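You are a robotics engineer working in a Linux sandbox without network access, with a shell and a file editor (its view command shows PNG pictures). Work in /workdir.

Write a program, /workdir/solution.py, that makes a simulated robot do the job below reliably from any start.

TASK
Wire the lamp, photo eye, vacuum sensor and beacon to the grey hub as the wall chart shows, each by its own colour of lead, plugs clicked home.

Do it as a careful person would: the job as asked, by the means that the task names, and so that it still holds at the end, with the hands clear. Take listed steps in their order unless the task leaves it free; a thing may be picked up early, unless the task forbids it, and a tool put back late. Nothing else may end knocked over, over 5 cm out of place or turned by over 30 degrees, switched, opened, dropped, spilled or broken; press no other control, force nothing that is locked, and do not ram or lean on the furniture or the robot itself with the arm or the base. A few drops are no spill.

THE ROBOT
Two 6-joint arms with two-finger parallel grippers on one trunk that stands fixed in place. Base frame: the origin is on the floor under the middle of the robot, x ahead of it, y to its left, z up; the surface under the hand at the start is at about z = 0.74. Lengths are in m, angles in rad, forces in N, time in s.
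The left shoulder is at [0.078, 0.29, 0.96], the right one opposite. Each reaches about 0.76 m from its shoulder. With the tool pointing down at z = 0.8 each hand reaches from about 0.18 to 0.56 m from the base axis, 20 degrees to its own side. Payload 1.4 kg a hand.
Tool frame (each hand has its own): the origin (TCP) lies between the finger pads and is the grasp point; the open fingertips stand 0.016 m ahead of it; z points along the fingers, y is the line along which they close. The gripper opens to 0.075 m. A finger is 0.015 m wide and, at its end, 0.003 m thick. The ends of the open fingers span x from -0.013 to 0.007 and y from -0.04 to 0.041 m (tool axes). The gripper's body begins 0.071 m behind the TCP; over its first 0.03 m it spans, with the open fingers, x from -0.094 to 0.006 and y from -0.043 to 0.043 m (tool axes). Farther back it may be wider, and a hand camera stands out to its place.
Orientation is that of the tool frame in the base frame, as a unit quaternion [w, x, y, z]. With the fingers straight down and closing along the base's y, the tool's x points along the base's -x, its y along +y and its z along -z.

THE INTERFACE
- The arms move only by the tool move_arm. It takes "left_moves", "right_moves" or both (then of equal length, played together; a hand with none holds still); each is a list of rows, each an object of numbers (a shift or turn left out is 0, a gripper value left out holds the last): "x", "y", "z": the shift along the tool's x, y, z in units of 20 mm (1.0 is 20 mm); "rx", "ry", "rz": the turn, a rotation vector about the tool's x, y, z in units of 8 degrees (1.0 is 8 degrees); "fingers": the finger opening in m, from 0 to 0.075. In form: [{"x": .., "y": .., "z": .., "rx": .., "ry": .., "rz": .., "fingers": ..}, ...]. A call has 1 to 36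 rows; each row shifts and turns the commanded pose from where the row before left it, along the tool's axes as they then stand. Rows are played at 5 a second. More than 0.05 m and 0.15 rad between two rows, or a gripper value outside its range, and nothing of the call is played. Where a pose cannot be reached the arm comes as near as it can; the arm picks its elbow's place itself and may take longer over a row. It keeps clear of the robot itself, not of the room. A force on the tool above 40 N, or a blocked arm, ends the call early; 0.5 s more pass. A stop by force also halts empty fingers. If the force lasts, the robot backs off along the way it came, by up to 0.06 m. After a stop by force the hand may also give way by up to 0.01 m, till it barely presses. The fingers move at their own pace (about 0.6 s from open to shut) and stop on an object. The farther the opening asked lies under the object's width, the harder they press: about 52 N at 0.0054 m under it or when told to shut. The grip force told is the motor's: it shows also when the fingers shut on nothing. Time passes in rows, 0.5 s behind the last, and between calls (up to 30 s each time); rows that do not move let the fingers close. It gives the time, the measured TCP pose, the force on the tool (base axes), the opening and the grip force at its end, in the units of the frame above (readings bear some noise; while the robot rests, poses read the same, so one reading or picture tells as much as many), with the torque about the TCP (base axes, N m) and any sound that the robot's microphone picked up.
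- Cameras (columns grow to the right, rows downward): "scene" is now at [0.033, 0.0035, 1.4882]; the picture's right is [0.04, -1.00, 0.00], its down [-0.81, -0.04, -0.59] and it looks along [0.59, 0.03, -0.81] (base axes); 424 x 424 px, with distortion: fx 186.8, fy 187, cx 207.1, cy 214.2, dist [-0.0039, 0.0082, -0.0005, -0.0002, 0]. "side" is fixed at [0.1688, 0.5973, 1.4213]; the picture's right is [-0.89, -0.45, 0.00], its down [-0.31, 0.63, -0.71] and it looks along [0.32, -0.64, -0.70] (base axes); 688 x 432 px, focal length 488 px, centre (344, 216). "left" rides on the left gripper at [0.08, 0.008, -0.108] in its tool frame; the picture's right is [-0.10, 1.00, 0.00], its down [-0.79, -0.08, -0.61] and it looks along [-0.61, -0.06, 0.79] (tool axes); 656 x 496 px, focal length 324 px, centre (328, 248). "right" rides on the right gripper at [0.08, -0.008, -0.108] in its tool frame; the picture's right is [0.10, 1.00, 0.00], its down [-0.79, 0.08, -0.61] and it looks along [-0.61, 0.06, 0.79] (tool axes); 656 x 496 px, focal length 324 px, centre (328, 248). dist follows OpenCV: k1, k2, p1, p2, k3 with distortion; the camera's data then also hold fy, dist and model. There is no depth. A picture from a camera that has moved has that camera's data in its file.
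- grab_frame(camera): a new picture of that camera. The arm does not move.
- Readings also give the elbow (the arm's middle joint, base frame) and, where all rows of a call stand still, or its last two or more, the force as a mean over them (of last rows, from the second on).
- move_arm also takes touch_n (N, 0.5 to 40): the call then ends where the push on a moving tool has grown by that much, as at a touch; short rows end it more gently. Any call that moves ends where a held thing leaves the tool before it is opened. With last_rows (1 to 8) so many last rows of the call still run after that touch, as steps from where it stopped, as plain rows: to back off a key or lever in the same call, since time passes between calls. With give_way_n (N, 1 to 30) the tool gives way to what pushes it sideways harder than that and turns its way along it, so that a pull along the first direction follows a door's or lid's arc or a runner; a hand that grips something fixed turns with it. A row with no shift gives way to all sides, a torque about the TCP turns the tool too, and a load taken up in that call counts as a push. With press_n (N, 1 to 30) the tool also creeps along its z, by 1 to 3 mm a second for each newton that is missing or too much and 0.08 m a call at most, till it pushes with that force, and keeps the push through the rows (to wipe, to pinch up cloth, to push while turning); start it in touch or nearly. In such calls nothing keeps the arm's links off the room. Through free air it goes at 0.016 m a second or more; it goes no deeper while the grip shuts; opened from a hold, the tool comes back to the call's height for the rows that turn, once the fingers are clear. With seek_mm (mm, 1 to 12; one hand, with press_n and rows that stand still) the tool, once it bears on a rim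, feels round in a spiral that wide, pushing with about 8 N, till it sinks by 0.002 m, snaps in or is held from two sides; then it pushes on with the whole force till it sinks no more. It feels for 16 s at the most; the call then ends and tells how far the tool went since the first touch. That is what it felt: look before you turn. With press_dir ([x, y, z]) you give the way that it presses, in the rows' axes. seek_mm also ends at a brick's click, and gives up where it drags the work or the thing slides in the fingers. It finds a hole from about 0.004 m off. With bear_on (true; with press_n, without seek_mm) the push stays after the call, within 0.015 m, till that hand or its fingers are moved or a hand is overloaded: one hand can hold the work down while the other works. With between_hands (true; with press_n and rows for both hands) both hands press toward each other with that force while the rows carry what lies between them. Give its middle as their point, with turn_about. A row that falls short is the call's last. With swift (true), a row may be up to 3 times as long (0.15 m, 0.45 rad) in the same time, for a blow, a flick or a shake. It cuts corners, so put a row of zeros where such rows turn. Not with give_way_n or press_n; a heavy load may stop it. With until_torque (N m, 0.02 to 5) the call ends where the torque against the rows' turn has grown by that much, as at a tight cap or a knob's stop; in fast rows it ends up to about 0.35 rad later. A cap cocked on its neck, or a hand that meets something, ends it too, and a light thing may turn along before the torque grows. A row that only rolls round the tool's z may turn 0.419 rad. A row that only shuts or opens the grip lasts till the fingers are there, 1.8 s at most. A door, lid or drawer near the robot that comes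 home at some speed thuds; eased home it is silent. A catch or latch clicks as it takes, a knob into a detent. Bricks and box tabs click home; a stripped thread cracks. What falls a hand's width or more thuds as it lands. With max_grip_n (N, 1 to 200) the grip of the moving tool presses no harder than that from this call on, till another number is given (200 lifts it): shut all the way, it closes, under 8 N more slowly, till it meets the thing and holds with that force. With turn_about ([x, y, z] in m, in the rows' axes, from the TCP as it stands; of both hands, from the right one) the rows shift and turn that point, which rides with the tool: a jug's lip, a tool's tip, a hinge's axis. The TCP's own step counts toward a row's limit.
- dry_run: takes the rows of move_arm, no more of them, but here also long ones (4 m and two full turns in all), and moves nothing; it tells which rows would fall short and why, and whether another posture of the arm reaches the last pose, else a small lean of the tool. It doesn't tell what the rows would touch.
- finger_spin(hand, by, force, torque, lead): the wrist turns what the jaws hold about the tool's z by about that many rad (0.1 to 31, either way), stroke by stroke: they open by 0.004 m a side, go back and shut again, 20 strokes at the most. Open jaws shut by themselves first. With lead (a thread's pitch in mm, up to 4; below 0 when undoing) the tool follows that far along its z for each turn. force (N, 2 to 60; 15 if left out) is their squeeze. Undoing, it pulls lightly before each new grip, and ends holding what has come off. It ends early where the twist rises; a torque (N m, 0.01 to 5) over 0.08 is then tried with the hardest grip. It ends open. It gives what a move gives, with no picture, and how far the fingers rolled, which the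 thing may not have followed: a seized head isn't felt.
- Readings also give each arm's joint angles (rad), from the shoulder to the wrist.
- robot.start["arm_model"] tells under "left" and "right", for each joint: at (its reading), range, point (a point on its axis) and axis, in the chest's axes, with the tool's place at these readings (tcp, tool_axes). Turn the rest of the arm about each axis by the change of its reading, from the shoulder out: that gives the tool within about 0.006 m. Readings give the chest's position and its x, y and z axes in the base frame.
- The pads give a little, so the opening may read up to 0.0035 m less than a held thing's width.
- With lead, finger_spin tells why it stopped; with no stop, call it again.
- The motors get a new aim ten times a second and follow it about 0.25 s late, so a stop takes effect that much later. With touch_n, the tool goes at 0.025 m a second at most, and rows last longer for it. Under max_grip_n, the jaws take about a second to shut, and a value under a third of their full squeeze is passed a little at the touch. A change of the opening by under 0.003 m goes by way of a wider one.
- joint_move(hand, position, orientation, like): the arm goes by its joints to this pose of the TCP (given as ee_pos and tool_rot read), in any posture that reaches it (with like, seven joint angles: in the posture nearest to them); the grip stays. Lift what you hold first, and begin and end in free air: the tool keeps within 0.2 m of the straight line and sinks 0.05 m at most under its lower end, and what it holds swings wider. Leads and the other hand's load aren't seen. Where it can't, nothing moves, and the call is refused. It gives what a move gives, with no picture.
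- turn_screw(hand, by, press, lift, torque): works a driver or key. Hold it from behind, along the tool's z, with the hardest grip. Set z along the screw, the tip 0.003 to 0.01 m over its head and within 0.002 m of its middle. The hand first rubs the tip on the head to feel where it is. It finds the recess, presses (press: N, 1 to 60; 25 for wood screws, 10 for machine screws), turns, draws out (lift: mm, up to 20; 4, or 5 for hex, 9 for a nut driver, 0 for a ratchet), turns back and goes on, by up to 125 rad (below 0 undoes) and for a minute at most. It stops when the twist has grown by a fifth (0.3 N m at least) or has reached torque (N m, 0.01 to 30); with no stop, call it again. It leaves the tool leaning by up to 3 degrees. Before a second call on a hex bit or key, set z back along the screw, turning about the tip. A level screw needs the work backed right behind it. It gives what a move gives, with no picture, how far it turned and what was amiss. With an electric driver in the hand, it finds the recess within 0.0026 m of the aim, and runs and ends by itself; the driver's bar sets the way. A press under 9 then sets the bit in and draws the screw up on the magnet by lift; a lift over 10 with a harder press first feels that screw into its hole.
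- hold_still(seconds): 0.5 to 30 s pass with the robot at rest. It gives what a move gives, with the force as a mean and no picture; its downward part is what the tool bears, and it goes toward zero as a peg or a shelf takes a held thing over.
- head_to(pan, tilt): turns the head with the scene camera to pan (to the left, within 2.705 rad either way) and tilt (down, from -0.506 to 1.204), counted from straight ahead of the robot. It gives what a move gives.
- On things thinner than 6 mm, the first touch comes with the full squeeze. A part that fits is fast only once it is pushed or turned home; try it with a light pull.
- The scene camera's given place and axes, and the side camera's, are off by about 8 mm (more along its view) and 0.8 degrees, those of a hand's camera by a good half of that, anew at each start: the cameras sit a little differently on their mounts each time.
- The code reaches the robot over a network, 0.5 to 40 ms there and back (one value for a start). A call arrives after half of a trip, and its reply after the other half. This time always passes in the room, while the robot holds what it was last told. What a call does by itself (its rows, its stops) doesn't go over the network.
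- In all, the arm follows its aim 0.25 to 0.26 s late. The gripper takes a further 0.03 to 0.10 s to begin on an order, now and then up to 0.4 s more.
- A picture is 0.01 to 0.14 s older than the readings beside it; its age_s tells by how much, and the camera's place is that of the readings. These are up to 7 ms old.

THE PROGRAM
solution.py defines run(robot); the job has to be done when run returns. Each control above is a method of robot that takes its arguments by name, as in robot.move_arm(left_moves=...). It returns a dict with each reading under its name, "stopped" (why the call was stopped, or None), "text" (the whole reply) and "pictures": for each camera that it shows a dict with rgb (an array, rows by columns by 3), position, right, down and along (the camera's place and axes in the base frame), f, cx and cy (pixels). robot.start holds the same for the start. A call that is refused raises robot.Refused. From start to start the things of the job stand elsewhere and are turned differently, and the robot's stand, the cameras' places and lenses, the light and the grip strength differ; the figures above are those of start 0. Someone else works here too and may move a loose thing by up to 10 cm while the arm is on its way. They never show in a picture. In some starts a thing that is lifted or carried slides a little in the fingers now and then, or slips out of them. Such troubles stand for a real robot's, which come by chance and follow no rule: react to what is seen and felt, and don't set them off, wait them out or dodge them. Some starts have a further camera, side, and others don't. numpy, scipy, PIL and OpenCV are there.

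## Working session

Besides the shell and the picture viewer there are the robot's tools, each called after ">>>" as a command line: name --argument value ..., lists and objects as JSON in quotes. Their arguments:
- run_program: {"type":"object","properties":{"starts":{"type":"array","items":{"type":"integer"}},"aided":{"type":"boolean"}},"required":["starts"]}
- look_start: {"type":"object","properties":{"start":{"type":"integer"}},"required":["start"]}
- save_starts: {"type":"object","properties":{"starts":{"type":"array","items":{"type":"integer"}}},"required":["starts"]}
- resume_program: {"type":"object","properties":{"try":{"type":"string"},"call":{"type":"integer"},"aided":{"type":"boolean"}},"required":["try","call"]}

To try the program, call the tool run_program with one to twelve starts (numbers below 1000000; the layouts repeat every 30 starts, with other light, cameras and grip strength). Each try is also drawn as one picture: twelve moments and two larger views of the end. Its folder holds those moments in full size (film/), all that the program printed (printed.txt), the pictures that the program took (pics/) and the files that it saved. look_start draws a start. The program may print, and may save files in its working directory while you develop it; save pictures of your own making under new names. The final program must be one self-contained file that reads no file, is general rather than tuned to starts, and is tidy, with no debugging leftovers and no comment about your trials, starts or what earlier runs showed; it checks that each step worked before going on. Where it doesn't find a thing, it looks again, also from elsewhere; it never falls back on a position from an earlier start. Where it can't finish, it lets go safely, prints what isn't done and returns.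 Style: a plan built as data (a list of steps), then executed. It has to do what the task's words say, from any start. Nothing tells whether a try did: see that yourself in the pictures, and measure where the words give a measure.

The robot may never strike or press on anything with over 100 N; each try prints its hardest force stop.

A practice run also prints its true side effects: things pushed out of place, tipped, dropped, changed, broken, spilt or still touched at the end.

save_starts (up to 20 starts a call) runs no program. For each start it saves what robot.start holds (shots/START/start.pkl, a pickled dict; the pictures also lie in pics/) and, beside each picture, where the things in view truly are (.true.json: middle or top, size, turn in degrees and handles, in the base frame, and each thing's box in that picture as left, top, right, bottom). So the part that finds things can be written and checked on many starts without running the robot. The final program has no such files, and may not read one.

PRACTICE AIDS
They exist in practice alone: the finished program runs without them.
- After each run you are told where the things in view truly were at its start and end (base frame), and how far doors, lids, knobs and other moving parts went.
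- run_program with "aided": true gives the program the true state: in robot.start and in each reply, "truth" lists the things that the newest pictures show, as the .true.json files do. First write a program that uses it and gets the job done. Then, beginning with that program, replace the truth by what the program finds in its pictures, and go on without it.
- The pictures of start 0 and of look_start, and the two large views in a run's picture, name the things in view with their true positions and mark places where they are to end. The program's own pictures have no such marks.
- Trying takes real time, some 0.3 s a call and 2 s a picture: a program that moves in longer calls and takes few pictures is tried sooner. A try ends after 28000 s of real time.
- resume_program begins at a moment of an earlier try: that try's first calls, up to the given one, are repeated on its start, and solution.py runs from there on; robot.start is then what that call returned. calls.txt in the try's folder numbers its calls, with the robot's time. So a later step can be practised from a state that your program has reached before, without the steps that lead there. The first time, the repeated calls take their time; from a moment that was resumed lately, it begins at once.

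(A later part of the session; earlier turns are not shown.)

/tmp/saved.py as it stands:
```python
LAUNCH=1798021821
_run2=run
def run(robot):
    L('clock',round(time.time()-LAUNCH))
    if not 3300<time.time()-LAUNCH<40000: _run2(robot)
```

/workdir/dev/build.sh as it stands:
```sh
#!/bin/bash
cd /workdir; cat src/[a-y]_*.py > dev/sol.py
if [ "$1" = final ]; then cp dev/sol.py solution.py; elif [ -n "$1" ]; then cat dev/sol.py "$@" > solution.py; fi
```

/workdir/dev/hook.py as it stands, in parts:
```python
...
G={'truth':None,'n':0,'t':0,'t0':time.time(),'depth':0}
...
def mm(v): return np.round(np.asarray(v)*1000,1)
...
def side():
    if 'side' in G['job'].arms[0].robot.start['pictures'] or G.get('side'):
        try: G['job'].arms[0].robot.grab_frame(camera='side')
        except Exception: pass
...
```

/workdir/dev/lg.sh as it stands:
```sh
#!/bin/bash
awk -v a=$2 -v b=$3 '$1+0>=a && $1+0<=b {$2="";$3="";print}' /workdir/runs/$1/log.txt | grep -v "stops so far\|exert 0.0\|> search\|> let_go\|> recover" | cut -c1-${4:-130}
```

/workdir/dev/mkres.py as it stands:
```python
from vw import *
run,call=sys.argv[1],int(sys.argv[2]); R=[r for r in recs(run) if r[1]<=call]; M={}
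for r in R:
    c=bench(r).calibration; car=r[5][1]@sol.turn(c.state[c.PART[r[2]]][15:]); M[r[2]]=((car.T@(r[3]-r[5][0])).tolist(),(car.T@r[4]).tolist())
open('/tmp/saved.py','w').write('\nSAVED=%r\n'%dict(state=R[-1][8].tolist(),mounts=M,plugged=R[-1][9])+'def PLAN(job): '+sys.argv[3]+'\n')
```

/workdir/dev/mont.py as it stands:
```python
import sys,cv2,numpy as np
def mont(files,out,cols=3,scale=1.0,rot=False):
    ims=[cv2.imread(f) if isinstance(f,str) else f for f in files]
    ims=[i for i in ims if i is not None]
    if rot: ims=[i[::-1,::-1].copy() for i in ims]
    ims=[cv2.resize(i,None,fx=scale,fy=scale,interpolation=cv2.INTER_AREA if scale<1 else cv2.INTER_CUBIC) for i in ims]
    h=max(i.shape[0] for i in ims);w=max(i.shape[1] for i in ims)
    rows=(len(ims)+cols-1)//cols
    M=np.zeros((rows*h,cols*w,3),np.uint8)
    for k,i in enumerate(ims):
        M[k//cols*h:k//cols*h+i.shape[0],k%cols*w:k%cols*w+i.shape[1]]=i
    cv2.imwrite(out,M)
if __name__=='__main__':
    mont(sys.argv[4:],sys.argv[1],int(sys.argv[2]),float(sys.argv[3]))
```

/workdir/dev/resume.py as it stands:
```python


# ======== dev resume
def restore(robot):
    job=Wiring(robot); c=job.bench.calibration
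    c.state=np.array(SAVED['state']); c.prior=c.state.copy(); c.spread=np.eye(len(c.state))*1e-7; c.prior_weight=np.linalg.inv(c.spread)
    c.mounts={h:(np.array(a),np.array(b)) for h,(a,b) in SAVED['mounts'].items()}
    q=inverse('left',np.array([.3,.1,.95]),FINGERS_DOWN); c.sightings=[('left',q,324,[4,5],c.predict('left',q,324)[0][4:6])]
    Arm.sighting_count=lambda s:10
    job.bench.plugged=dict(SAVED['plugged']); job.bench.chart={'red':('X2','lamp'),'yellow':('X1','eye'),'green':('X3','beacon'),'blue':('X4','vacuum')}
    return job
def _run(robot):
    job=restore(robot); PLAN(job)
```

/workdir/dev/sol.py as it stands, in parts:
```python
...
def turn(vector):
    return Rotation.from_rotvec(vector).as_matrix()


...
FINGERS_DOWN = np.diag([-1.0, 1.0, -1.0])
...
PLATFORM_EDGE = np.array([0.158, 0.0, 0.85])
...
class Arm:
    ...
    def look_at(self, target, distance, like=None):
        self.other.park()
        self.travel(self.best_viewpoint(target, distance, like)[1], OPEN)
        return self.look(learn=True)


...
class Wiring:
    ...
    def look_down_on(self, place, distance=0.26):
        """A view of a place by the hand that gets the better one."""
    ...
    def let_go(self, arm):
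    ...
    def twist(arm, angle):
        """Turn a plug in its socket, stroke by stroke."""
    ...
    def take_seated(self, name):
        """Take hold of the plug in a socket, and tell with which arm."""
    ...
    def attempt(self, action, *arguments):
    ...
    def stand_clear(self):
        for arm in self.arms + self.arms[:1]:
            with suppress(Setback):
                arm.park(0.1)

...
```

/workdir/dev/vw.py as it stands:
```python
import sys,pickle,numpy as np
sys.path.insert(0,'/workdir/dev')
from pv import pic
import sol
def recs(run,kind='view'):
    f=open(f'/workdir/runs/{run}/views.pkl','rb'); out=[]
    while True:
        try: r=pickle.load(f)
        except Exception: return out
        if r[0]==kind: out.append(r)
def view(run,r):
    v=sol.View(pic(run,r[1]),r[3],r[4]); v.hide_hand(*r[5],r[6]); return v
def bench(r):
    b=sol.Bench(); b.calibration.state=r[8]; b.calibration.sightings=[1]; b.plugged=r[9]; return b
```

View /tmp/m.png

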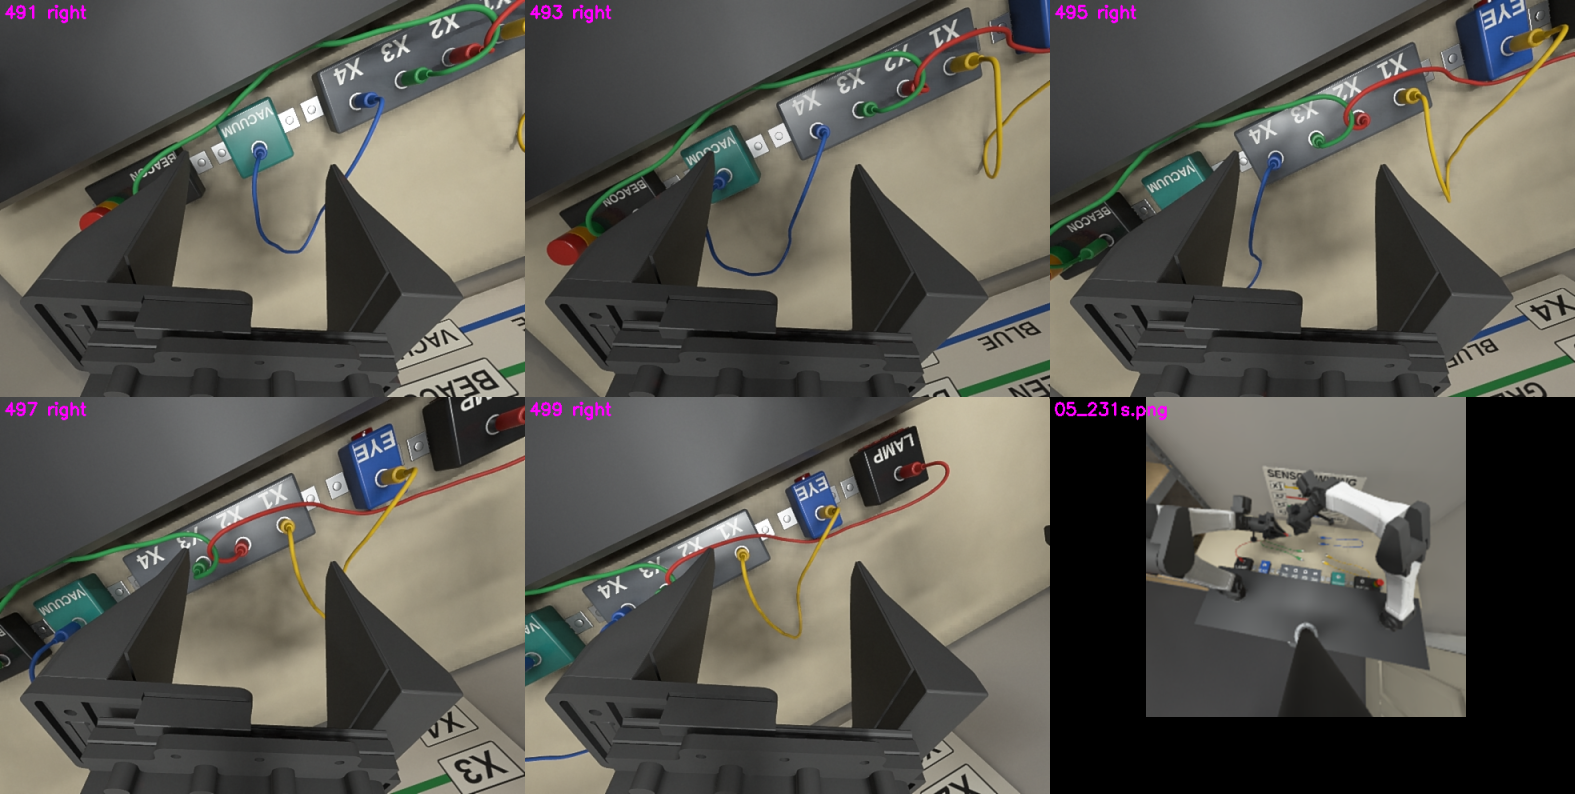

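```bash
cd /workdir/dev; cat rod.py; echo ------; cat rod5.py; nproc
```

```text
import os
os.environ['OPENBLAS_NUM_THREADS']='1'
import numpy as np
from sol import *
def skew(v):
    S=np.zeros(v.shape+(3,)); S[...,0,1]=-v[...,2];S[...,0,2]=v[...,1];S[...,1,2]=-v[...,0]; return S-np.swapaxes(S,-1,-2)
class Rod:
    """link 0 = plug A (from pin to boot), links 1..N cable, link N+1 = plug B (boot to pin); local z along the chain; weight 1 per metre"""
    def __init__(s,centre,axis,side,f=0.010,k=0.008,straight=False,pw=0.25,L=0.41,y=9,tw=1,mu=.6,N=20,stub=0,hp=3):
        s.y,s.tw,s.mu=y,tw,mu
        LL=(L-2*stub)/N; PL=.048+stub; s.N=N; s.stub=stub
        s.SUB=np.maximum(1-abs(np.r_[np.array([.01,.025,.04])/PL,np.arange(1,N+1.01,1/4),N+2-np.array([.04,.025,.01])/PL][:,None]-np.arange(N+3)),0); s.rad=np.r_[[.0069]*3,[.002]*(4*N+1),[.0069]*3]
        s.f,s.k=f,k*.0205/LL; s.len=np.r_[PL,[LL]*N,PL]; s.w=np.r_[pw,[LL]*N,pw]
        z=-axis; R=np.stack([UP,np.cross(z,UP),z],1); bend=np.zeros(N+1); bend=np.clip(hp/2*.0205/LL+.5-abs(np.arange(N+1)-N/2),0,1); bend*=side*np.pi/bend.sum()
        s.rest=turn(np.outer(bend*(not straight),[1,0,0])); s.R=turn(np.outer(np.r_[0,np.cumsum(bend)],UP))@R; s.p0=centre+PIN_END*axis
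        s.fix={}; s.d=np.zeros(3*N+9); s.mask=np.tri(N+3,N+2,-1)
    @property
    def P(s): return s.p0+np.r_[[[0,0,0]],np.cumsum(s.R[:,:,2]*s.len[:,None],0)]
    def plug(s,e):
        """centre and frame (z toward the pin)"""
        P=s.P
        return (P[0]+PIN_END*s.R[0,:,2],s.R[0]*[1,-1,-1]) if e==0 else (P[-1]-PIN_END*s.R[-1,:,2],s.R[-1])
    def step(s,sdf):
        P=s.P; N=s.N; SUB=s.SUB; n=3*N+9
        J=np.zeros((N+3,3,n)); J[:,:,:3]=np.eye(3)
        J[:,:,3:]=(-skew((P[:,None]-P[None,:-1])*s.mask[...,None])).transpose(0,2,1,3).reshape(N+3,3,-1)
        wn=np.r_[s.w,0]/2+np.r_[0,s.w]/2; sh=s.w[0]*(.5-.026/s.len[0]); wn[[0,-1]]+=sh; wn[[1,-2]]+=s.stub-sh; g=wn@J[:,2]; H=np.diag(np.r_[[1.]*3,[.003]*3,[s.k+0.004]*(n-6)])
        Jf=J.reshape(-1,n); H+=(Jf.T*np.repeat(wn,3))@Jf*60
        th=rotvec(s.R[1:]@np.swapaxes(s.R[:-1]@s.rest,1,2))
        if norm(th).max()>s.y:
            th*=np.minimum(1,s.y/(norm(th)+1e-9))[:,None]; s.rest=np.swapaxes(s.R[:-1],1,2)@turn(-th)@s.R[1:]
        t=unit(s.R[1:,:,2]+s.R[:-1,:,2]); g[6:]+=s.k*(th+(s.tw-1)*t*dot(t,th)[:,None]).ravel()
        H[6:,6:]+=np.einsum('ab,ai,aj->aibj',np.eye(N+1),t,t).reshape(n-6,n-6)*s.k*(s.tw-1)
        for e,(c,R) in s.fix.items():
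            c0,R0=s.plug(e); Jr=np.zeros((3,n)); Jr[:,3:6 if e==0 else n]=np.tile(np.eye(3),1 if e==0 else N+2); Jp=J[-e]
            H+=1e5*Jp.T@Jp+100*Jr.T@Jr; g+=1e5*Jp.T@(P[-e]-c-PIN_END*R[:,2])+100*Jr.T@rotvec(R0@R.T)
        D=sdf((SUB@P)[:,None]+np.r_[np.zeros((1,3)),1e-5*np.eye(3)]); nn=unit(D[:,1:]-D[:,:1]); D=D[:,0]-s.rad
        for e in s.fix: D[slice(0,4) if e==0 else slice(-4,None)]=1
        c=np.flatnonzero(D<0.012); D=np.maximum(D[c],-0.002); Jc=np.tensordot(SUB[c],J,1); wn=SUB@wn/4; Jn=np.einsum('ci,cin->cn',nn[c],Jc); Jt=(Jc-nn[c,:,None]*Jn[:,None]).reshape(-1,n)
        d=s.d; I=np.arange(6,n); act=D<2e-4; Fn=wn[c]*act
        for it in range(9):
            eps=1e-2 if it==0 else 3e-3*0.6**it
            A=H+(Jn.T*act*1000)@Jn+(Jt.T*np.repeat(s.mu*Fn/np.maximum(norm((Jt@d).reshape(-1,3)),eps*.1),3))@Jt
            A[I,I]+=s.f/np.repeat(np.maximum(norm(d[6:].reshape(-1,3)),eps),3)
            d=-np.linalg.solve(A,g+Jn.T@(act*1000*D)); pen=-(D+Jn@d); Fn=.5*Fn+.5*np.clip(1000*pen*act,0,1); act=pen>0
        d*=min(1,0.25/abs(d[3:]).max()); s.d=d; s.p0=s.p0+d[:3]
        s.R=turn(np.cumsum(d[3:].reshape(-1,3),0))@s.R
def world(b,tool=None):
    def sdf(x):
        g=[box_distance(x,[b.hub[0]-EDGE_BEFORE,-1,.6],[1,1,TABLE]),b.housing_distance(x),box_distance(x,[-.3,-.445,.79],[.158,.445,.85]),b.tower_distance(x),b.hub[0]+WALL_BEHIND-x[...,0]]
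        if tool is not None:
            l=(x-tool[0])@tool[1]; g.append(box_distance(l,[-.084,-.033,-.2],[-.004,.033,-.081])-.01)
            X,Y,Z=l[...,0],abs(l[...,1])-.0069,l[...,2]-.016
            h=np.stack([-Y,Y-.004+.25*Z,X-.007,Z,-.75*(X+.0055)+.66*Z,-.09-Z])+.002
            g.append(np.sqrt((np.maximum(h,0)**2).sum(0))+np.minimum(h.max(0),0)-.002)
        return np.minimum.reduce(g)
    return sdf
def carry(rod,e,b,poses):
    """poses: list of tool poses, interpolated"""
    c,R=rod.plug(e); p0,R0=poses[0]; lc,lR=R0.T@(c-p0),R0.T@R
    for (pa,Ra),(pb,Rb) in zip(poses,poses[1:]):
        v=rotvec(Rb@Ra.T)
        for t in np.linspace(0,1,int(max(norm(pb-pa)/.004,norm(v)/.05))+2)[1:]:
            p,R=pa+t*(pb-pa),turn(t*v)@Ra; rod.fix[e]=(p+R@lc,R@lR); rod.step(world(b,(p,R)))
------
from rod4 import *
for c in C:
    if c['snaps']<2: continue
    TAILS.clear()
    for par in eval(sys.argv[1]): replay(c['run'],c['first'],c['last'],c['c'],c['yaw'],c['side'],**par)
    n=len(eval(sys.argv[1])); T=TAILS[::len(TAILS)//n]
    print(c['run'][-2:],'%-6s'%c['col'],'%4.0f %2d'%(c['yaw'],c['side']),' | '.join('%4.0f %4.0f %4.0f'%tuple(t) for t in [T[0][0]]+[t[1] for t in T]))
2
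```

```bash
cd /workdir; sed -n 100,227p src/c_world.py
```

```text
        for _ in range(4 if len(self.sightings) < 25 else 1):
            weight, pull = self.prior_weight.copy(), self.prior_weight @ (self.prior - self.state)
            for *shot, rows, seen in self.sightings:
                expected, J, noise = self.predict(*shot)
                miss, trust = seen - expected[rows], np.linalg.inv(noise[np.ix_(rows, rows)])
                trust /= np.sqrt(1 + miss @ trust @ miss / (3 * len(rows)))
                weight += J[rows].T @ trust @ J[rows]
                pull += J[rows].T @ trust @ miss
            self.spread = np.linalg.inv(weight)
            self.state = self.state + self.spread @ pull


def pixel_rows(rings):
    return [2 * ring + k for ring in rings for k in (0, 1)]


@dataclass
class Bench:
    """What is known of the bench: the row, the plugs that stand in it, and what was last seen and heard."""
    calibration: Calibration = field(default_factory=Calibration)
    chart: dict = field(default_factory=dict)
    plugged: dict = field(default_factory=dict)
    lying: list = field(default_factory=list)
    views: list = field(default_factory=list)
    heard: Counter = field(default_factory=Counter)

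    @property
    def sockets(self):
        return self.calibration.sockets

    @property
    def hub(self):
        return (self.sockets["X2"] + self.sockets["X3"]) / 2

    @property
    def standoff(self):
        """How far the row is from the robot's platform."""
        return self.hub[0] - PLATFORM_EDGE[0]

    @property
    def cramped(self):
        """Whether a loop of lead that falls toward the robot can come to rest on it."""
        return self.standoff < LOOP_LENGTH / 2

    def partner(self, name):
        """The socket that this one is to be wired to."""
        return next(end for ends in self.chart.values() if name in ends for end in ends if end != name)

    def narrow(self, name):
        """Whether this socket is so near its partner that their lead stands in a tall loop."""
        return norm(self.sockets[self.partner(name)] - self.sockets[name]) < LOOP_LENGTH / 2

    def from_hub(self, points):
        """How far points are behind the hub, and to its left along the row."""
        left = unit((self.sockets["lamp"] - self.sockets["beacon"]) * [1, 1, 0])
        return (points - self.hub) @ np.transpose([np.cross(left, UP), left])

    def housing_distance(self, points, names=HOUSINGS):
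        return np.minimum.reduce([box_distance(points - self.sockets[name], [-0.047, -HOUSINGS[name][0], -0.1],
                                               [0.023, HOUSINGS[name][1], 0]) for name in names])

    def tower_distance(self, points):
        foot = self.sockets["beacon"] + TOWER
        return segment_distance(points, foot, foot + 0.065 * UP) - 0.018

    def plugged_distance(self, points, height=0.04):
        gaps = [segment_distance(points, self.sockets[name], self.sockets[name] + height * UP) for name in self.plugged]
        return np.minimum.reduce(gaps + [np.ones(points.shape[:-1])]) - BODY_RADIUS

    def distance(self, points, travelling=False):
        """How far points are from all that is fixed, the table aside. Travel also keeps over the leads."""
        gaps = [box_distance(points, *PLATFORM), box_distance(points, *HEAD_POLE)]
        gaps += [segment_distance(points - arm_base(hand), -0.11 * UP, 0.03 * UP) - 0.064 for hand in SIDE]
        if not self.calibration.sightings:
            return np.minimum.reduce(gaps + [points[..., 2] - 0.85, 0.51 - points[..., 0], 0.46 - abs(points[..., 1])])
        gaps += [-box_distance(self.from_hub(points), [-1, -WALL_RIGHT], [WALL_BEHIND, SHELF_LEFT]), self.tower_distance(points)]
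        if travelling:
            return np.minimum.reduce(gaps + [points[..., 2] - TRAVEL_FLOOR, self.plugged_distance(points, 0.05) - 0.023])
        return np.minimum.reduce(gaps + [self.housing_distance(points), self.plugged_distance(points)])

    def in_the_open(self, view, places):
        """Whether places are on the table, with nothing coloured that is fixed between them and the camera."""
        sight = places[:, None] + unit(view.place - places)[:, None] * np.arange(-0.01, 0.2, 0.005)[:, None]
        gaps = [self.housing_distance(sight, ("lamp", "eye", "vacuum")) + 0.003,
                self.tower_distance(sight), self.plugged_distance(sight) - 0.003]
        on_table = box_distance(self.from_hub(places), [-EDGE_BEFORE, -WALL_RIGHT], [WALL_BEHIND + 0.01, 0.47]) < 0
        return on_table & (np.minimum.reduce(gaps).min(1) > 0)

    def plug_places(self, view, colour):
        places = thick_places(view, colour)
        return places[self.in_the_open(view, places)]

    def note(self, view):
        """Bring what is known of the loose plugs up to date, and give those that this view shows."""
        self.views = self.views[-11:] + [view]
        seen = [plug for colour in COLOURS for plug in find_lying(view, colour, self.plug_places(view, colour))]
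        kept = [old for old in self.lying if all(norm(old.centre - new.centre) > 0.012 for new in seen)
                and self.covered(old.centre + 0.004 * CIRCLE, [old.colour]).any()]
        self.lying = []
        for colour in COLOURS:
            loose = 2 - list(self.plugged.values()).count(colour)
            self.lying += [plug for plug in seen + kept if plug.colour == colour][:loose]
        return seen

    def note_unplugged(self, name):
        """An empty socket accounts for one of the pops that were heard."""
        del self.plugged[name]
        self.heard -= Counter(pop=1)

    def covered(self, points, colours=COLOURS):
        """Whether a lead lay at each of these points when it was last in sight."""
        answer = np.zeros(points.shape[:-1], bool)
        for view in self.views:
            pixels = view.project(points)
            shown = (sample(view.free, pixels, 0) > 0) & (unit(view.place - points)[..., 2] > 0.5)
            answer = np.where(shown, sum(sample(view.mask[colour], pixels, 0) for colour in colours) > 0, answer)
        return answer

    def lying_distance(self, points, apart_from):
        """How far points are from the loose plugs, save the one at the given place."""
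        gaps = [segment_distance(points, plug.centre - 0.009 * plug.axis, plug.centre + 0.02 * plug.axis)
                for plug in self.lying if norm(plug.centre - apart_from) > 0.006]
        return np.minimum.reduce(gaps + [np.ones(points.shape[:-1])]) - BODY_RADIUS

    def within_reach(self, colour, centres, axes):
        """Whether the lead is long enough for its loose plug to be at these poses."""
        fixed = [self.sockets[name] + 0.08 * UP for name, lead in self.plugged.items() if lead == colour]
        return norm(centres - 0.06 * axes - fixed[0]) < LEAD_REACH if fixed else np.ones(centres.shape[:-1], bool)
```

```bash
cd /workdir/dev; ls ../runs/045_start227 | grep -v "^d0\|^d1"; ls ../runs/045_start227/pics | awk -F_ '{print $2}' | sort | uniq -c; cat hook.py | head -120
```

```text
calls.txt
film
film.png
log.txt
pics
printed.txt
settle.txt
solution.py
views.pkl
wrench.txt
     63 left.json
     63 left.png
     89 right.json
     89 right.png
      1 scene.json
      1 scene.png
      1 side.json
      1 side.png


# ======== dev hooks
import sys, time, traceback, functools, pickle
np.set_printoptions(precision=4, suppress=True, linewidth=200)
sys.stdout=open('log.txt','w',buffering=1)
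G={'truth':None,'n':0,'t':0,'t0':time.time(),'depth':0}
WR=open('wrench.txt','w',buffering=1)
def L(*a): print('%4d %5.0f %5.0f '%(G['n'],G['t'],time.time()-G['t0'])+'  '*G['depth'],*a)
def mm(v): return np.round(np.asarray(v)*1000,1)
def fmt(a):
    if isinstance(a,Arm): return a.hand
    if isinstance(a,(str,dict)): return str(a)
    if isinstance(a,(float,np.floating)): return '%.3f'%a
    if isinstance(a,np.ndarray) and a.size<7: return str(a.round(3))
    return '.'
def trace(cls,name):
    f=getattr(cls,name)
    def g(self,*a,**k):
        L('>',name,*map(fmt,a)); G['depth']+=1
        try: return f(self,*a,**k)
        finally: G['depth']-=1
    setattr(cls,name,g)
for n in 'find_row calibrate pick put_down pass_over seat let_go connect search drag inspect read_chart recover press_again tidy swing_away hang_out'.split():
    if hasattr(Wiring,n): trace(Wiring,n)
def after(obj,name,cb):
    isd=isinstance(obj,dict); f=obj[name] if isd else getattr(obj,name)
    def g(*a,**k):
        r=f(*a,**k); cb(r,*a,**k); return r
    if isd: obj[name]=g
    else: setattr(obj,name,g)
def terr(plug):
    T=[t for t in G['truth'] or [] if t['name']==plug.colour+' plug']
    if not T: return ''
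    c=plug.centre+0.003*plug.axis; t=min(T,key=lambda t:norm(c-t['centre']))
    return 'err %s tilt %.0f/%s'%(mm(c-t['centre']).round(),np.degrees(np.arccos(-plug.axis[2])),t.get('tilt'))
def draw(view,plug,tag,ok=True):
    im=view.rgb.copy(); u=view.project(plug.centre).round().astype(int); o=np.clip(u-70,0,[656-140,496-140]); im=cv2.resize(im[o[1]:o[1]+140,o[0]:o[0]+140],None,fx=3,fy=3,interpolation=cv2.INTER_CUBIC)
    for a in list(plug_outline(view,plug.centre,plug.axis)[0])+[view.project(plug.centre+PIN_END*plug.axis)]: cv2.circle(im,tuple(np.round((a-o)*3+1).astype(int).tolist()),2,(255,255,255) if ok else (255,0,255),-1)
    cv2.putText(im,'%d %s'%(G['n'],tag),(4,16),0,.5,(255,255,255)); cv2.imwrite('d%04d_%s.jpg'%(G['n'],tag),im[:,:,::-1])
def cb_fit(r,view,start,prior,frame,ps,as_):
    if start is not prior or as_[0]<.2:
        G['fit']=r; draw(view,r[0],'fit',r[1]>.45); L('fit share %.2f'%r[1],'moved',mm(r[0].centre-prior.centre),terr(r[0]),'SLID' if start is prior else '')
        pickle.dump(('fit',G['n'],prior.__dict__,r[0].__dict__,r[1]),PK); PK.flush()
after(globals(),'fit_plug',cb_fit)
PK=open('views.pkl','wb')
def cb_look(v,a,learn=False): pickle.dump(('view',G['n'],a.hand,v.place,v.axes,v.tool,a.width,G['truth'],a.calibration.state,dict(a.bench.plugged)),PK); PK.flush()
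after(Arm,'look',cb_look)
after(globals(),'fit_mount',lambda r,h,s:L('mount',mm(r[0][0]-nominal_mount(h)[0]),'share %.2f'%r[1]))
after(Arm,'check_held',lambda r,arm,v:L('held',arm.hand,'a %.1f s %.1f off %.1f w %.1f'%(np.degrees(held_angle(arm.held)),1000*(PAD-arm.held.centre)@arm.held.axis,1000*np.cross(arm.held.axis,PAD-arm.held.centre)[1],arm.width*1000)))
def cb_ly(r,s,v):
    if G.get('col'): L('seen',''.join(p.colour[0] for p in r),*['%s yaw %.0f %s'%(p.centre.round(3),np.degrees(np.arctan2(p.axis[1],p.axis[0])),terr(p)) for p in r if p.colour==G['col']])
after(Bench,'note',cb_ly)
_hov=Wiring.hover
def hov(g): L('grasp',g.arm.hand,'cost %.1f s %.1f open %.0f a %.0f roll %.0f'%(g.cost,g.along*1000,g.opening*1000,np.degrees(g.angle),np.degrees(g.roll)),g.plug.centre.round(3)); _hov(g)
Wiring.hover=staticmethod(hov)
after(Wiring,'read_chart',lambda r,s:L('chart',s.bench.chart))
_adv=Wiring.advance
def adv(s,c,*a): G['col']=c; return _adv(s,c,*a)
Wiring.advance=adv
after(Arm,'exert',lambda r,a,f,p:L('exert','%.1f'%(0-f),'F',a.force.round(1),'pin',mm(a.pose[0]+a.pose[1]@p-min(a.bench.sockets.values(),key=lambda s:norm(s-a.pose[0]))),'tilt %.1f'%np.degrees(np.arccos(-(a.pose[1]@a.held.axis)[2]))))
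after(Arm,'grip',lambda r,a,w:L('grip',a.hand,'w %.1f'%(a.width*1000),'F',a.force.round(1),'at',a.pose[0].round(3),'z',a.pose[1][:,2].round(2)) if w==0 else 0)
_anc=Arm.anchor
def anc(a):
    if a.astray: lag=a.lag; p=a.reading()[0]; _anc(a); L('anchor',a.hand,'lag',mm(lag),'moved',mm(a.reading()[0]-p),'REFUSED' if a.astray else '')
Arm.anchor=anc
after(Arm,'rub',lambda r,a,p,R,x,c:L('rub','F',a.force.round(1),'pin',mm(a.pose[0]+a.pose[1]@c+PIN_LENGTH*UP-min(a.bench.sockets.values(),key=lambda s:norm(s-a.pose[0])))))
def cb_cal(r,s,h):
    c=s.bench.calibration; x=c.state[c.PART[h]]; L('cal',np.degrees(x[:6]).round(1),np.degrees(x[7:12]).round(2),mm(x[12:15]),np.degrees(x[15:]).round(2),'hub',s.bench.hub,[len(x[3])//2 for x in c.sightings])
after(Wiring,'calibrate',cb_cal)
def endaim(a,rows):
    p,R=a.aim
    for r in rows: p=p+R@np.array([r.get(c,0) for c in 'xyz'])*.02; R=R@turn(np.array([r.get('r'+c,0) for c in 'xyz'])*np.radians(8))
    return p,R
CAP=1200
_set=Arm.settle; FR=FRICTION.copy(); ST=open('settle.txt','w',buffering=1)
def settle(a,p,R,tol,way,slack,steps=6):
    n=G['n']; m0=p-a.pose[0]; _set(a,p,R,tol,way,slack,steps); m=p-a.pose[0]
    print(n,G['n']-n,tol*1000+(steps%6)*10,mm(norm(m0)),mm(norm(m-way*(m@way))),mm(m@way),file=ST)
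Arm.settle=settle
class Spy:
    def __init__(s,r): s.r=r; s.start=r.start; s.Refused=r.Refused
    def __getattr__(s,n):
        def f(**k):
            if G['n']>=CAP or time.time()-G['t0']>2700: raise KeyboardInterrupt
            r=getattr(s.r,n)(**k); G['n']+=1; G['t']=r.get('time',G['t'])
            if n=='grab_frame': G['truth']=r.get('truth')
            else:
                x=[l for l in r['text'].split('\n') if not l.startswith(('left_','right_','left joints','right joints','time','chest','head','stops so','hardest press'))]
                if x: L('TEXT',x)
                for a in G['job'].arms:
                    if a.hand+'_moves' in k: print(G['n'],SIDE[a.hand],*r[a.hand+'_joint angles'],*inverse(a.hand,*endaim(a,k[a.hand+'_moves'])).round(4),*r.get(a.hand+'_mean force',r[a.hand+'_force']),*r[a.hand+'_wrist_torque'],r[a.hand+'_width'],file=WR)
            return r
        return f
after(Wiring,'__init__',lambda r,s,robot:G.update(job=s))
_run=run
def run(robot):
    try: _run(Spy(robot))
    except BaseException: traceback.print_exc(file=sys.stdout)
    L('END',G['job'].missing(),G['job'].bench.plugged); cb_cal(0,G['job'],'left'); cb_cal(0,G['job'],'right'); L(mm(np.array(list(G['job'].bench.sockets.values()))-G['job'].bench.hub).T)
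after(Wiring,'loops_on_robot',lambda r,s:L('on robot',*[(c,mm(p).round()) for c,p in r]))
after(Arm,'draw',lambda r,a,pl,w=None:L('draw',mm(a.aim[0]-a.reading()[0]),a.hand,r,'of',len(pl),'at',a.pose[0].round(3),'x',a.pose[1][:,0].round(2),'F',a.force.round(1)))
_tw=Wiring.twist
def tw(a,x):
    L('> twist',a.hand,'%.0f'%np.degrees(x)); _tw(a,x); L('twisted F',a.force.round(1),'T',a.reply[a.hand+'_wrist_torque'],'lag',mm(a.lag))
Wiring.twist=staticmethod(tw)
def side():
    if 'side' in G['job'].arms[0].robot.start['pictures'] or G.get('side'):
        try: G['job'].arms[0].robot.grab_frame(camera='side')
        except Exception: pass
SIDEPICS=False
after(Wiring,'seat',lambda *a: SIDEPICS and side())
```

```bash
cd /workdir/dev; grep -n "track_plug" twin.py | head -3; python3 - <<'E'
s=open('twin.py').read()
print(s[:3500])
E
python3 mkres.py 045_start227 486 "exp(job)"; cat >> /tmp/saved.py <<'E'
def snap(job):
    G['side']=True
    job.stand_clear(); side()
    job.look_down_on(PLATFORM_EDGE+[0.06,-0.08,0],0.26)
def tw_(job,name,angle):
    arm=job.take_seated(name); job.twist(arm,angle); arm.held=None; job.let_go(arm)
def exp(job):
    for a in job.arms: a.astray=True
    snap(job)
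    for name,angle in (('X3',1.5),('X3',1.5),('beacon',-1.5),('beacon',-1.5)):
        job.attempt(tw_,job,name,angle); snap(job)
E
cd ..; dev/build.sh dev/hook.py dev/resume.py /tmp/saved.py
```

```text
62:sol.track_plug=lambda v,e,*a:(F[0].plug(F[0].nearest(e.centre)),1); sol.find_ring=lambda v,g,s:g
"""kinematic twin: the real Wiring logic, ideal arms and eyes, one modelled lead"""
from rod import *
import sol,sys,io,contextlib,time
from lay import layout
from types import SimpleNamespace as NS
ENS=[dict(f=.0032,k=.026,pw=.22,mu=.4,tw=2.1,stub=.02,N=16,hp=3.4),dict(f=.0022,k=.022,pw=.18,mu=.75,tw=.8,stub=.01,N=16,hp=3.2),
     dict(f=.006,k=.028,pw=.08,mu=.5,tw=2.9,stub=.01,N=16,hp=3.3),dict(f=.0012,k=.023,pw=.1,mu=.78,tw=.9,stub=.02,N=16,hp=3.3)]
CH={'red':('X2','lamp'),'yellow':('X1','eye'),'green':('X3','beacon'),'blue':('X4','vacuum')}
class Fake:
    Refused=ValueError
    def __init__(s,lay,col,par):
        L=layout(lay); m=np.mean([l for p,l in L.values()],0); s.hub=np.maximum(m[:2]-[.16,.015],[.206+.002*(lay%10),-1]); s.col=col
        P,l=L[col]; ax=unit((P.mean(0)-l)*[1,1,0]); s.side=np.sign(np.cross(-ax,P[1]-P[0])[2]); s.rod=Rod(P[0],ax,s.side,**par)
        s.T={h:(np.array([.28,-.35*SIDE[h],.98]),FINGERS_DOWN) for h in SIDE}; s.w={h:OPEN for h in SIDE}; s.hold={}; s.seated={}; s.n=0; s.S=0; s.log=[]; s.snaps=[]; s.start=s.reply()
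    def reply(s):
        r=dict(text='',stopped=None,time=s.n)
        for h,(p,R) in s.T.items(): r.update({h+'_ee_pos':p,h+'_tool_rot':np.roll(Rotation.from_matrix(R).as_quat(),1),h+'_width':s.w[h],h+'_force':[0,0,0]})
        return r
    def plug(s,e): c,R=s.rod.plug(e); return Plug(s.col,c,R[:,2])
    def nearest(s,p): return min((0,1),key=lambda e:norm(s.plug(e).centre-p))
    def move_arm(s,**k):
        (key,rows),=k.items(); h=key[:-6]; s.n+=1
        if s.n>500: raise RuntimeError('too long')
        for r in rows:
            p,R=s.T[h]
            if 'fingers' in r:
                s.w[h]=r['fingers']
                if r['fingers']<.005:
                    e=s.nearest(p+R@PAD)
                    if not s.hold: a=s.plug(e).axis; s.ac=np.cross(UP,a); s.y0=s.yaw=np.degrees(np.arctan2(a[1],a[0]))+180
                    if norm(s.plug(e).centre-p-R@PAD)<.024: s.hold[h]=e; s.w[h]=.013; s.rod.fix[e]=s.rod.plug(e); s.snap('grip '+h[0])
                elif h in s.hold:
                    e=s.hold.pop(h)
                    if e not in s.hold.values() and e not in s.seated:
                        s.rod.fix.pop(e)
                        for _ in range(15): s.rod.step(world(s.b))
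            s.T[h]=p+R@[r[c]*.02 for c in 'xyz'],R@turn(np.array([r['r'+c] for c in 'xyz'])*ROW_TURN)
            if h in s.hold and s.hold[h] not in s.seated:
                carry(s.rod,s.hold[h],s.b,[(p,R),s.T[h]]); s.ac=s.T[h][1]@R.T@s.ac; s.yaw+=(np.degrees(np.arctan2(s.ac[1],s.ac[0]))+270-s.yaw)%360-180
            elif h in s.hold:
                e=s.hold[h]; c,Q=s.rod.fix[e]; v=rotvec(s.T[h][1]@R.T)*UP; s.S+=np.degrees(v[2])*np.sign(ROW[s.b.partner(s.seated[e])][0]-ROW[s.seated[e]][0]); s.tw+=np.degrees(v[2])
                for t in (.5,1): s.rod.fix[e]=(c,turn(t*v)@Q); s.rod.step(world(s.b,(p,turn(t*v)@R)))
            elif not s.hold and s.seated and min(norm(s.plug(e).centre-p) for e in s.seated)<.08 and s.w[h]<.04:
                for t in np.linspace(0,1,7)[1:]: s.rod.step(world(s.b,(p+t*(s.T[h][0]-p),R)))
        return s.reply()
    def snap(s,tag): s.snaps.append((tag,s.rod.P,[s.T[h] for h in s.hold]))
F=[None]
def look(a,learn=False): return NS(tool=a.pose)
def note(b,v):
    f=F[0]; b.lying=[f.plug(e) for e in (0,1) if e not in f.seated and e not in f.hold.values()]
    b.lying=[p for p in b.lying if p.centre[2]<.755]
    if not f.seated and f.first is not None: return [b.lying[f.first]]
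```

>>> resume_program --try "045_start227" --call 486

```text
start 227: the program ran to its end; ended at 810 s after 110 calls; force stops 0; side effects: none; picture: runs/046_start227/film.png
truly, at the start (base frame, m): yellow lead middle [0.291, -0.187, 0.742]; yellow plug middle [0.341, -0.064, 0.747], turned -27.0 degrees; yellow plug middle [0.301, -0.05, 0.747], turned -76.0 degrees; red lead middle [0.317, 0.305, 0.742]; red plug middle [0.343, 0.172, 0.747], turned 23.0 degrees; red plug middle [0.3, 0.173, 0.747], turned 28.0 degrees; green lead middle [0.345, 0.178, 0.743]; green plug middle [0.33, 0.039, 0.747], turned -10.0 degrees; green plug middle [0.293, 0.059, 0.747], turned -9.0 degrees; blue lead middle [0.444, -0.15, 0.742]; blue plug middle [0.453, -0.015, 0.747], turned -8.0 degrees; blue plug middle [0.411, -0.019, 0.747], turned -164.0 degrees
truly, at the end (base frame, m): yellow lead middle [0.29, 0.176, 0.805]; yellow plug middle [0.225, 0.255, 0.797], turned 0.0 degrees; yellow plug middle [0.225, 0.145, 0.788], turned 105.0 degrees; red lead middle [0.228, 0.22, 0.818]; red plug middle [0.225, 0.094, 0.789], turned 109.0 degrees; red plug middle [0.225, 0.37, 0.796], turned -90.0 degrees; green lead middle [0.209, -0.071, 0.812]; green plug middle [0.225, -0.238, 0.786], turned 149.0 degrees; green plug middle [0.225, 0.045, 0.788], turned -50.0 degrees; blue lead middle [0.289, -0.103, 0.805]; blue plug middle [0.224, -0.005, 0.79], turned 48.0 degrees; blue plug middle [0.225, -0.12, 0.792], turned 89.0 degrees
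```

```bash
cd /workdir; r=$(ls runs | tail -1); echo $r; dev/lg.sh $r 0 300 140 | grep -v "fit share"; ls runs/$r/pics | grep png
```

```text
046_start227
1   anchor left lag 0.0 moved [ 0.2 -0.4 0. ]
3   anchor right lag 0.6 moved [-0.3 0.4 -0.3]
19   grip left w 12.9 F [ 0.7 -0.8 0. ] at [0.22 0.048 0.807] z [ 0. 0. -1.]
19   > twist left 86
25   grip left w 12.9 F [ 1.7 -0.4 0.3] at [0.22 0.047 0.807] z [ 0. -0.01 -1. ]
26   twisted F [ 2.1 -2. 1. ] T [-0.02, -0.02, -0.05] lag 3.1
42   grip left w 12.9 F [-0.2 0.5 1.7] at [0.219 0.05 0.807] z [ 0. 0. -1.]
42   > twist left 86
48   grip left w 12.9 F [ 1.2 -0.2 0.4] at [0.219 0.049 0.808] z [ 0. 0. -1.]
49   twisted F [ 1. -0.6 1.7] T [-0.01, 0.04, -0.07] lag 2.1
66   grip right w 12.9 F [0.2 0.6 0.5] at [ 0.223 -0.237 0.806] z [ 0. -0. -1.]
66   > twist right -86
71   grip right w 12.9 F [1.2 0.6 1.1] at [ 0.222 -0.237 0.807] z [ 0.01 -0. -1. ]
75   grip right w 13.2 F [0.9 0.8 0.6] at [ 0.222 -0.238 0.806] z [-0. -0.01 -1. ]
76   twisted F [-0.8 -0.3 1. ] T [-0.03, 0.02, 0.03] lag 2.3
92   grip right w 12.9 F [-0.1 0. 1.4] at [ 0.222 -0.238 0.804] z [-0. -0.01 -1. ]
92   > twist right -86
96   grip right w 12.9 F [ 0.9 0.5 -0.1] at [ 0.222 -0.238 0.805] z [-0. -0.01 -1. ]
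100   grip right w 12.9 F [ 1.4 -0.4 -0.2] at [ 0.221 -0.237 0.805] z [-0. -0.01 -1. ]
101   twisted F [-3. 0.4 -0.1] T [0.0, 0.01, 0.07] lag 1.2
110   END [('blue', 'X4')] {'lamp': 'red', 'X2': 'red', 'X1': 'yellow', 'eye': 'yellow', 'vacuum': 'blue', 'X3': 'green', 'beacon': 'green'}
110   cal [ 0.1 -0. 0.1 1.1 2.4 2.4] [ 0.03 -0. 0.76 1.09 1.02] [0.2 0.1 0.2] [ 0.19 -0.3 -0.02] hub [0.2198 0.0729 0.7726] [1, 2, 1, 1, 1, 
110   cal [-0.1 0.2 0. 0.2 -2. -0.7] [ 0.04 -0.04 0.68 1.05 0.85] [ 0.1 0.1 -0.2] [-0.21 -0.19 -0.01] hub [0.2198 0.0729 0.7726] [1, 2, 1, 1
110   [[ -2.5 -1.6 -0.7 -0.2 0.2 0.6 1.8 2.8]
[   74.9 25. -25. -74.9 -189.7 -307.7]
[   0.1 0. -0. -0.1 3.5 -2.9]]
541_side.png
544_right.png
548_left.png
569_side.png
572_right.png
576_left.png
593_side.png
596_right.png
599_right.png
621_side.png
624_right.png
627_right.png
647_side.png
650_right.png
```

```bash
cd /workdir/dev; cat > mm.py <<'E'
import sys,glob,cv2
from mont import mont
# mm.py RUN cols scale  : side picture + the following hand picture
d='/workdir/runs/'+sys.argv[1]; P=sorted(glob.glob(d+'/pics/*.png')); S=[];H=[]
for i,f in enumerate(P):
    if 'side' in f and i+1<len(P):
        im=cv2.imread(f); x0,y0,x1,y1=eval(sys.argv[4]) if len(sys.argv)>4 else (0,0,688,432)
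        S.append(cv2.resize(im[y0:y1,x0:x1],(656,496),interpolation=cv2.INTER_CUBIC)); H.append(cv2.imread(P[i+1]))
mont(S+H,'/tmp/m.png',int(sys.argv[2]),float(sys.argv[3]))
E
python3 mm.py 046_start227 5 0.55
```

```text
(no output)
```

View /tmp/m.png

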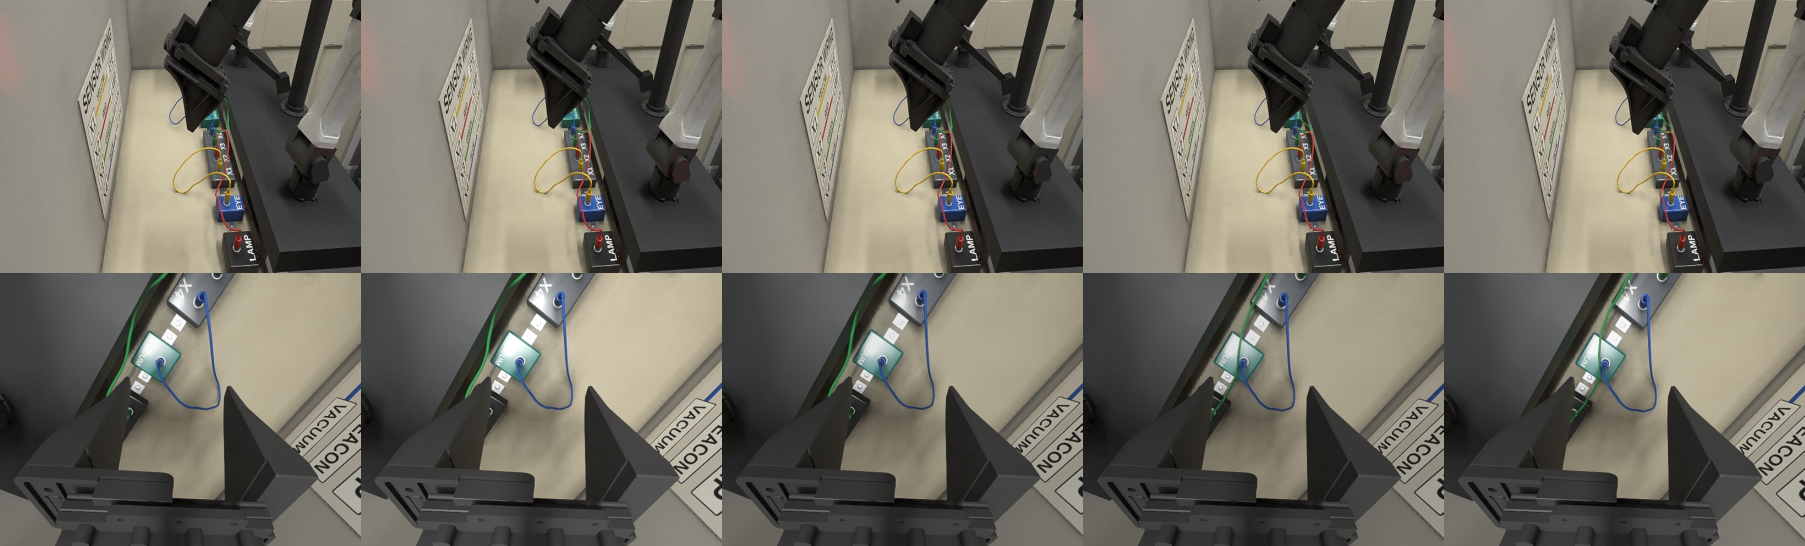

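```bash
cd /workdir/dev; python3 mkres.py 045_start227 486 "exp(job)"; cat > /tmp/exp0.py <<'E'
def snap(job,y=-0.08):
    G['side']=True
    side()
    arm=job.arm('right' if y<0 else 'left'); arm.look_at(PLATFORM_EDGE+[0.05,y,0],0.26,turn([0,0,np.pi])@FINGERS_DOWN)
def tw_(job,name,angle):
    arm=job.take_seated(name); job.twist(arm,angle); arm.held=None; job.let_go(arm)
E
cat /tmp/exp0.py >> /tmp/saved.py; cat >> /tmp/saved.py <<'E'
def exp(job):
    job.bench.plugged['X4']='blue'
    for a in job.arms: a.astray=True
    for name,angle in (('beacon',-1.5),('beacon',1.5),('beacon',1.5),('X3',-1.5),('beacon',-1.5),('X2',1.5),('lamp',-1.5),('lamp',-1.5),('lamp',1.5),('X2',-1.5)):
        job.attempt(tw_,job,name,angle); snap(job,-0.08 if name in 'beacon X3' else .22)
E
cd ..; dev/build.sh dev/hook.py dev/resume.py /tmp/saved.py
```

```text
(no output)
```

>>> resume_program --try "045_start227" --call 486

```text
start 227: the program ran to its end; ended at 944 s after 218 calls; force stops 0; side effects: none; picture: runs/047_start227/film.png
truly, at the start (base frame, m): yellow lead middle [0.291, -0.187, 0.742]; yellow plug middle [0.341, -0.064, 0.747], turned -27.0 degrees; yellow plug middle [0.301, -0.05, 0.747], turned -76.0 degrees; red lead middle [0.317, 0.305, 0.742]; red plug middle [0.343, 0.172, 0.747], turned 23.0 degrees; red plug middle [0.3, 0.173, 0.747], turned 28.0 degrees; green lead middle [0.345, 0.178, 0.743]; green plug middle [0.33, 0.039, 0.747], turned -10.0 degrees; green plug middle [0.293, 0.059, 0.747], turned -9.0 degrees; blue lead middle [0.444, -0.15, 0.742]; blue plug middle [0.453, -0.015, 0.747], turned -8.0 degrees; blue plug middle [0.411, -0.019, 0.747], turned -164.0 degrees
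truly, at the end (base frame, m): yellow lead middle [0.288, 0.193, 0.784]; yellow plug middle [0.225, 0.255, 0.797], turned 0.0 degrees; yellow plug middle [0.224, 0.146, 0.789], turned 104.0 degrees; red lead middle [0.227, 0.212, 0.818]; red plug middle [0.224, 0.094, 0.789], turned 28.0 degrees; red plug middle [0.225, 0.37, 0.796], turned -175.0 degrees; green lead middle [0.21, -0.07, 0.81]; green plug middle [0.225, -0.238, 0.786], turned -51.0 degrees; green plug middle [0.225, 0.046, 0.788], turned 67.0 degrees; blue lead middle [0.292, -0.104, 0.803]; blue plug middle [0.224, -0.005, 0.789], turned 42.0 degrees; blue plug middle [0.225, -0.12, 0.792], turned 89.0 degrees
```

```bash
cd /workdir; r=$(ls runs | tail -1); echo $r; dev/lg.sh $r 0 400 140 | grep  "setback\|TEXT\|> twist"; cd dev;  python3 mm.py $r 5 0.5
```

```text
047_start227
8   > twist right -86
29   > twist right 86
52   > twist right 86
78   > twist left -86
103   > twist right -86
setback:   hand is held back
139   > twist left -86
159   > twist left -86
182   > twist left 86
204   > twist left -86
```

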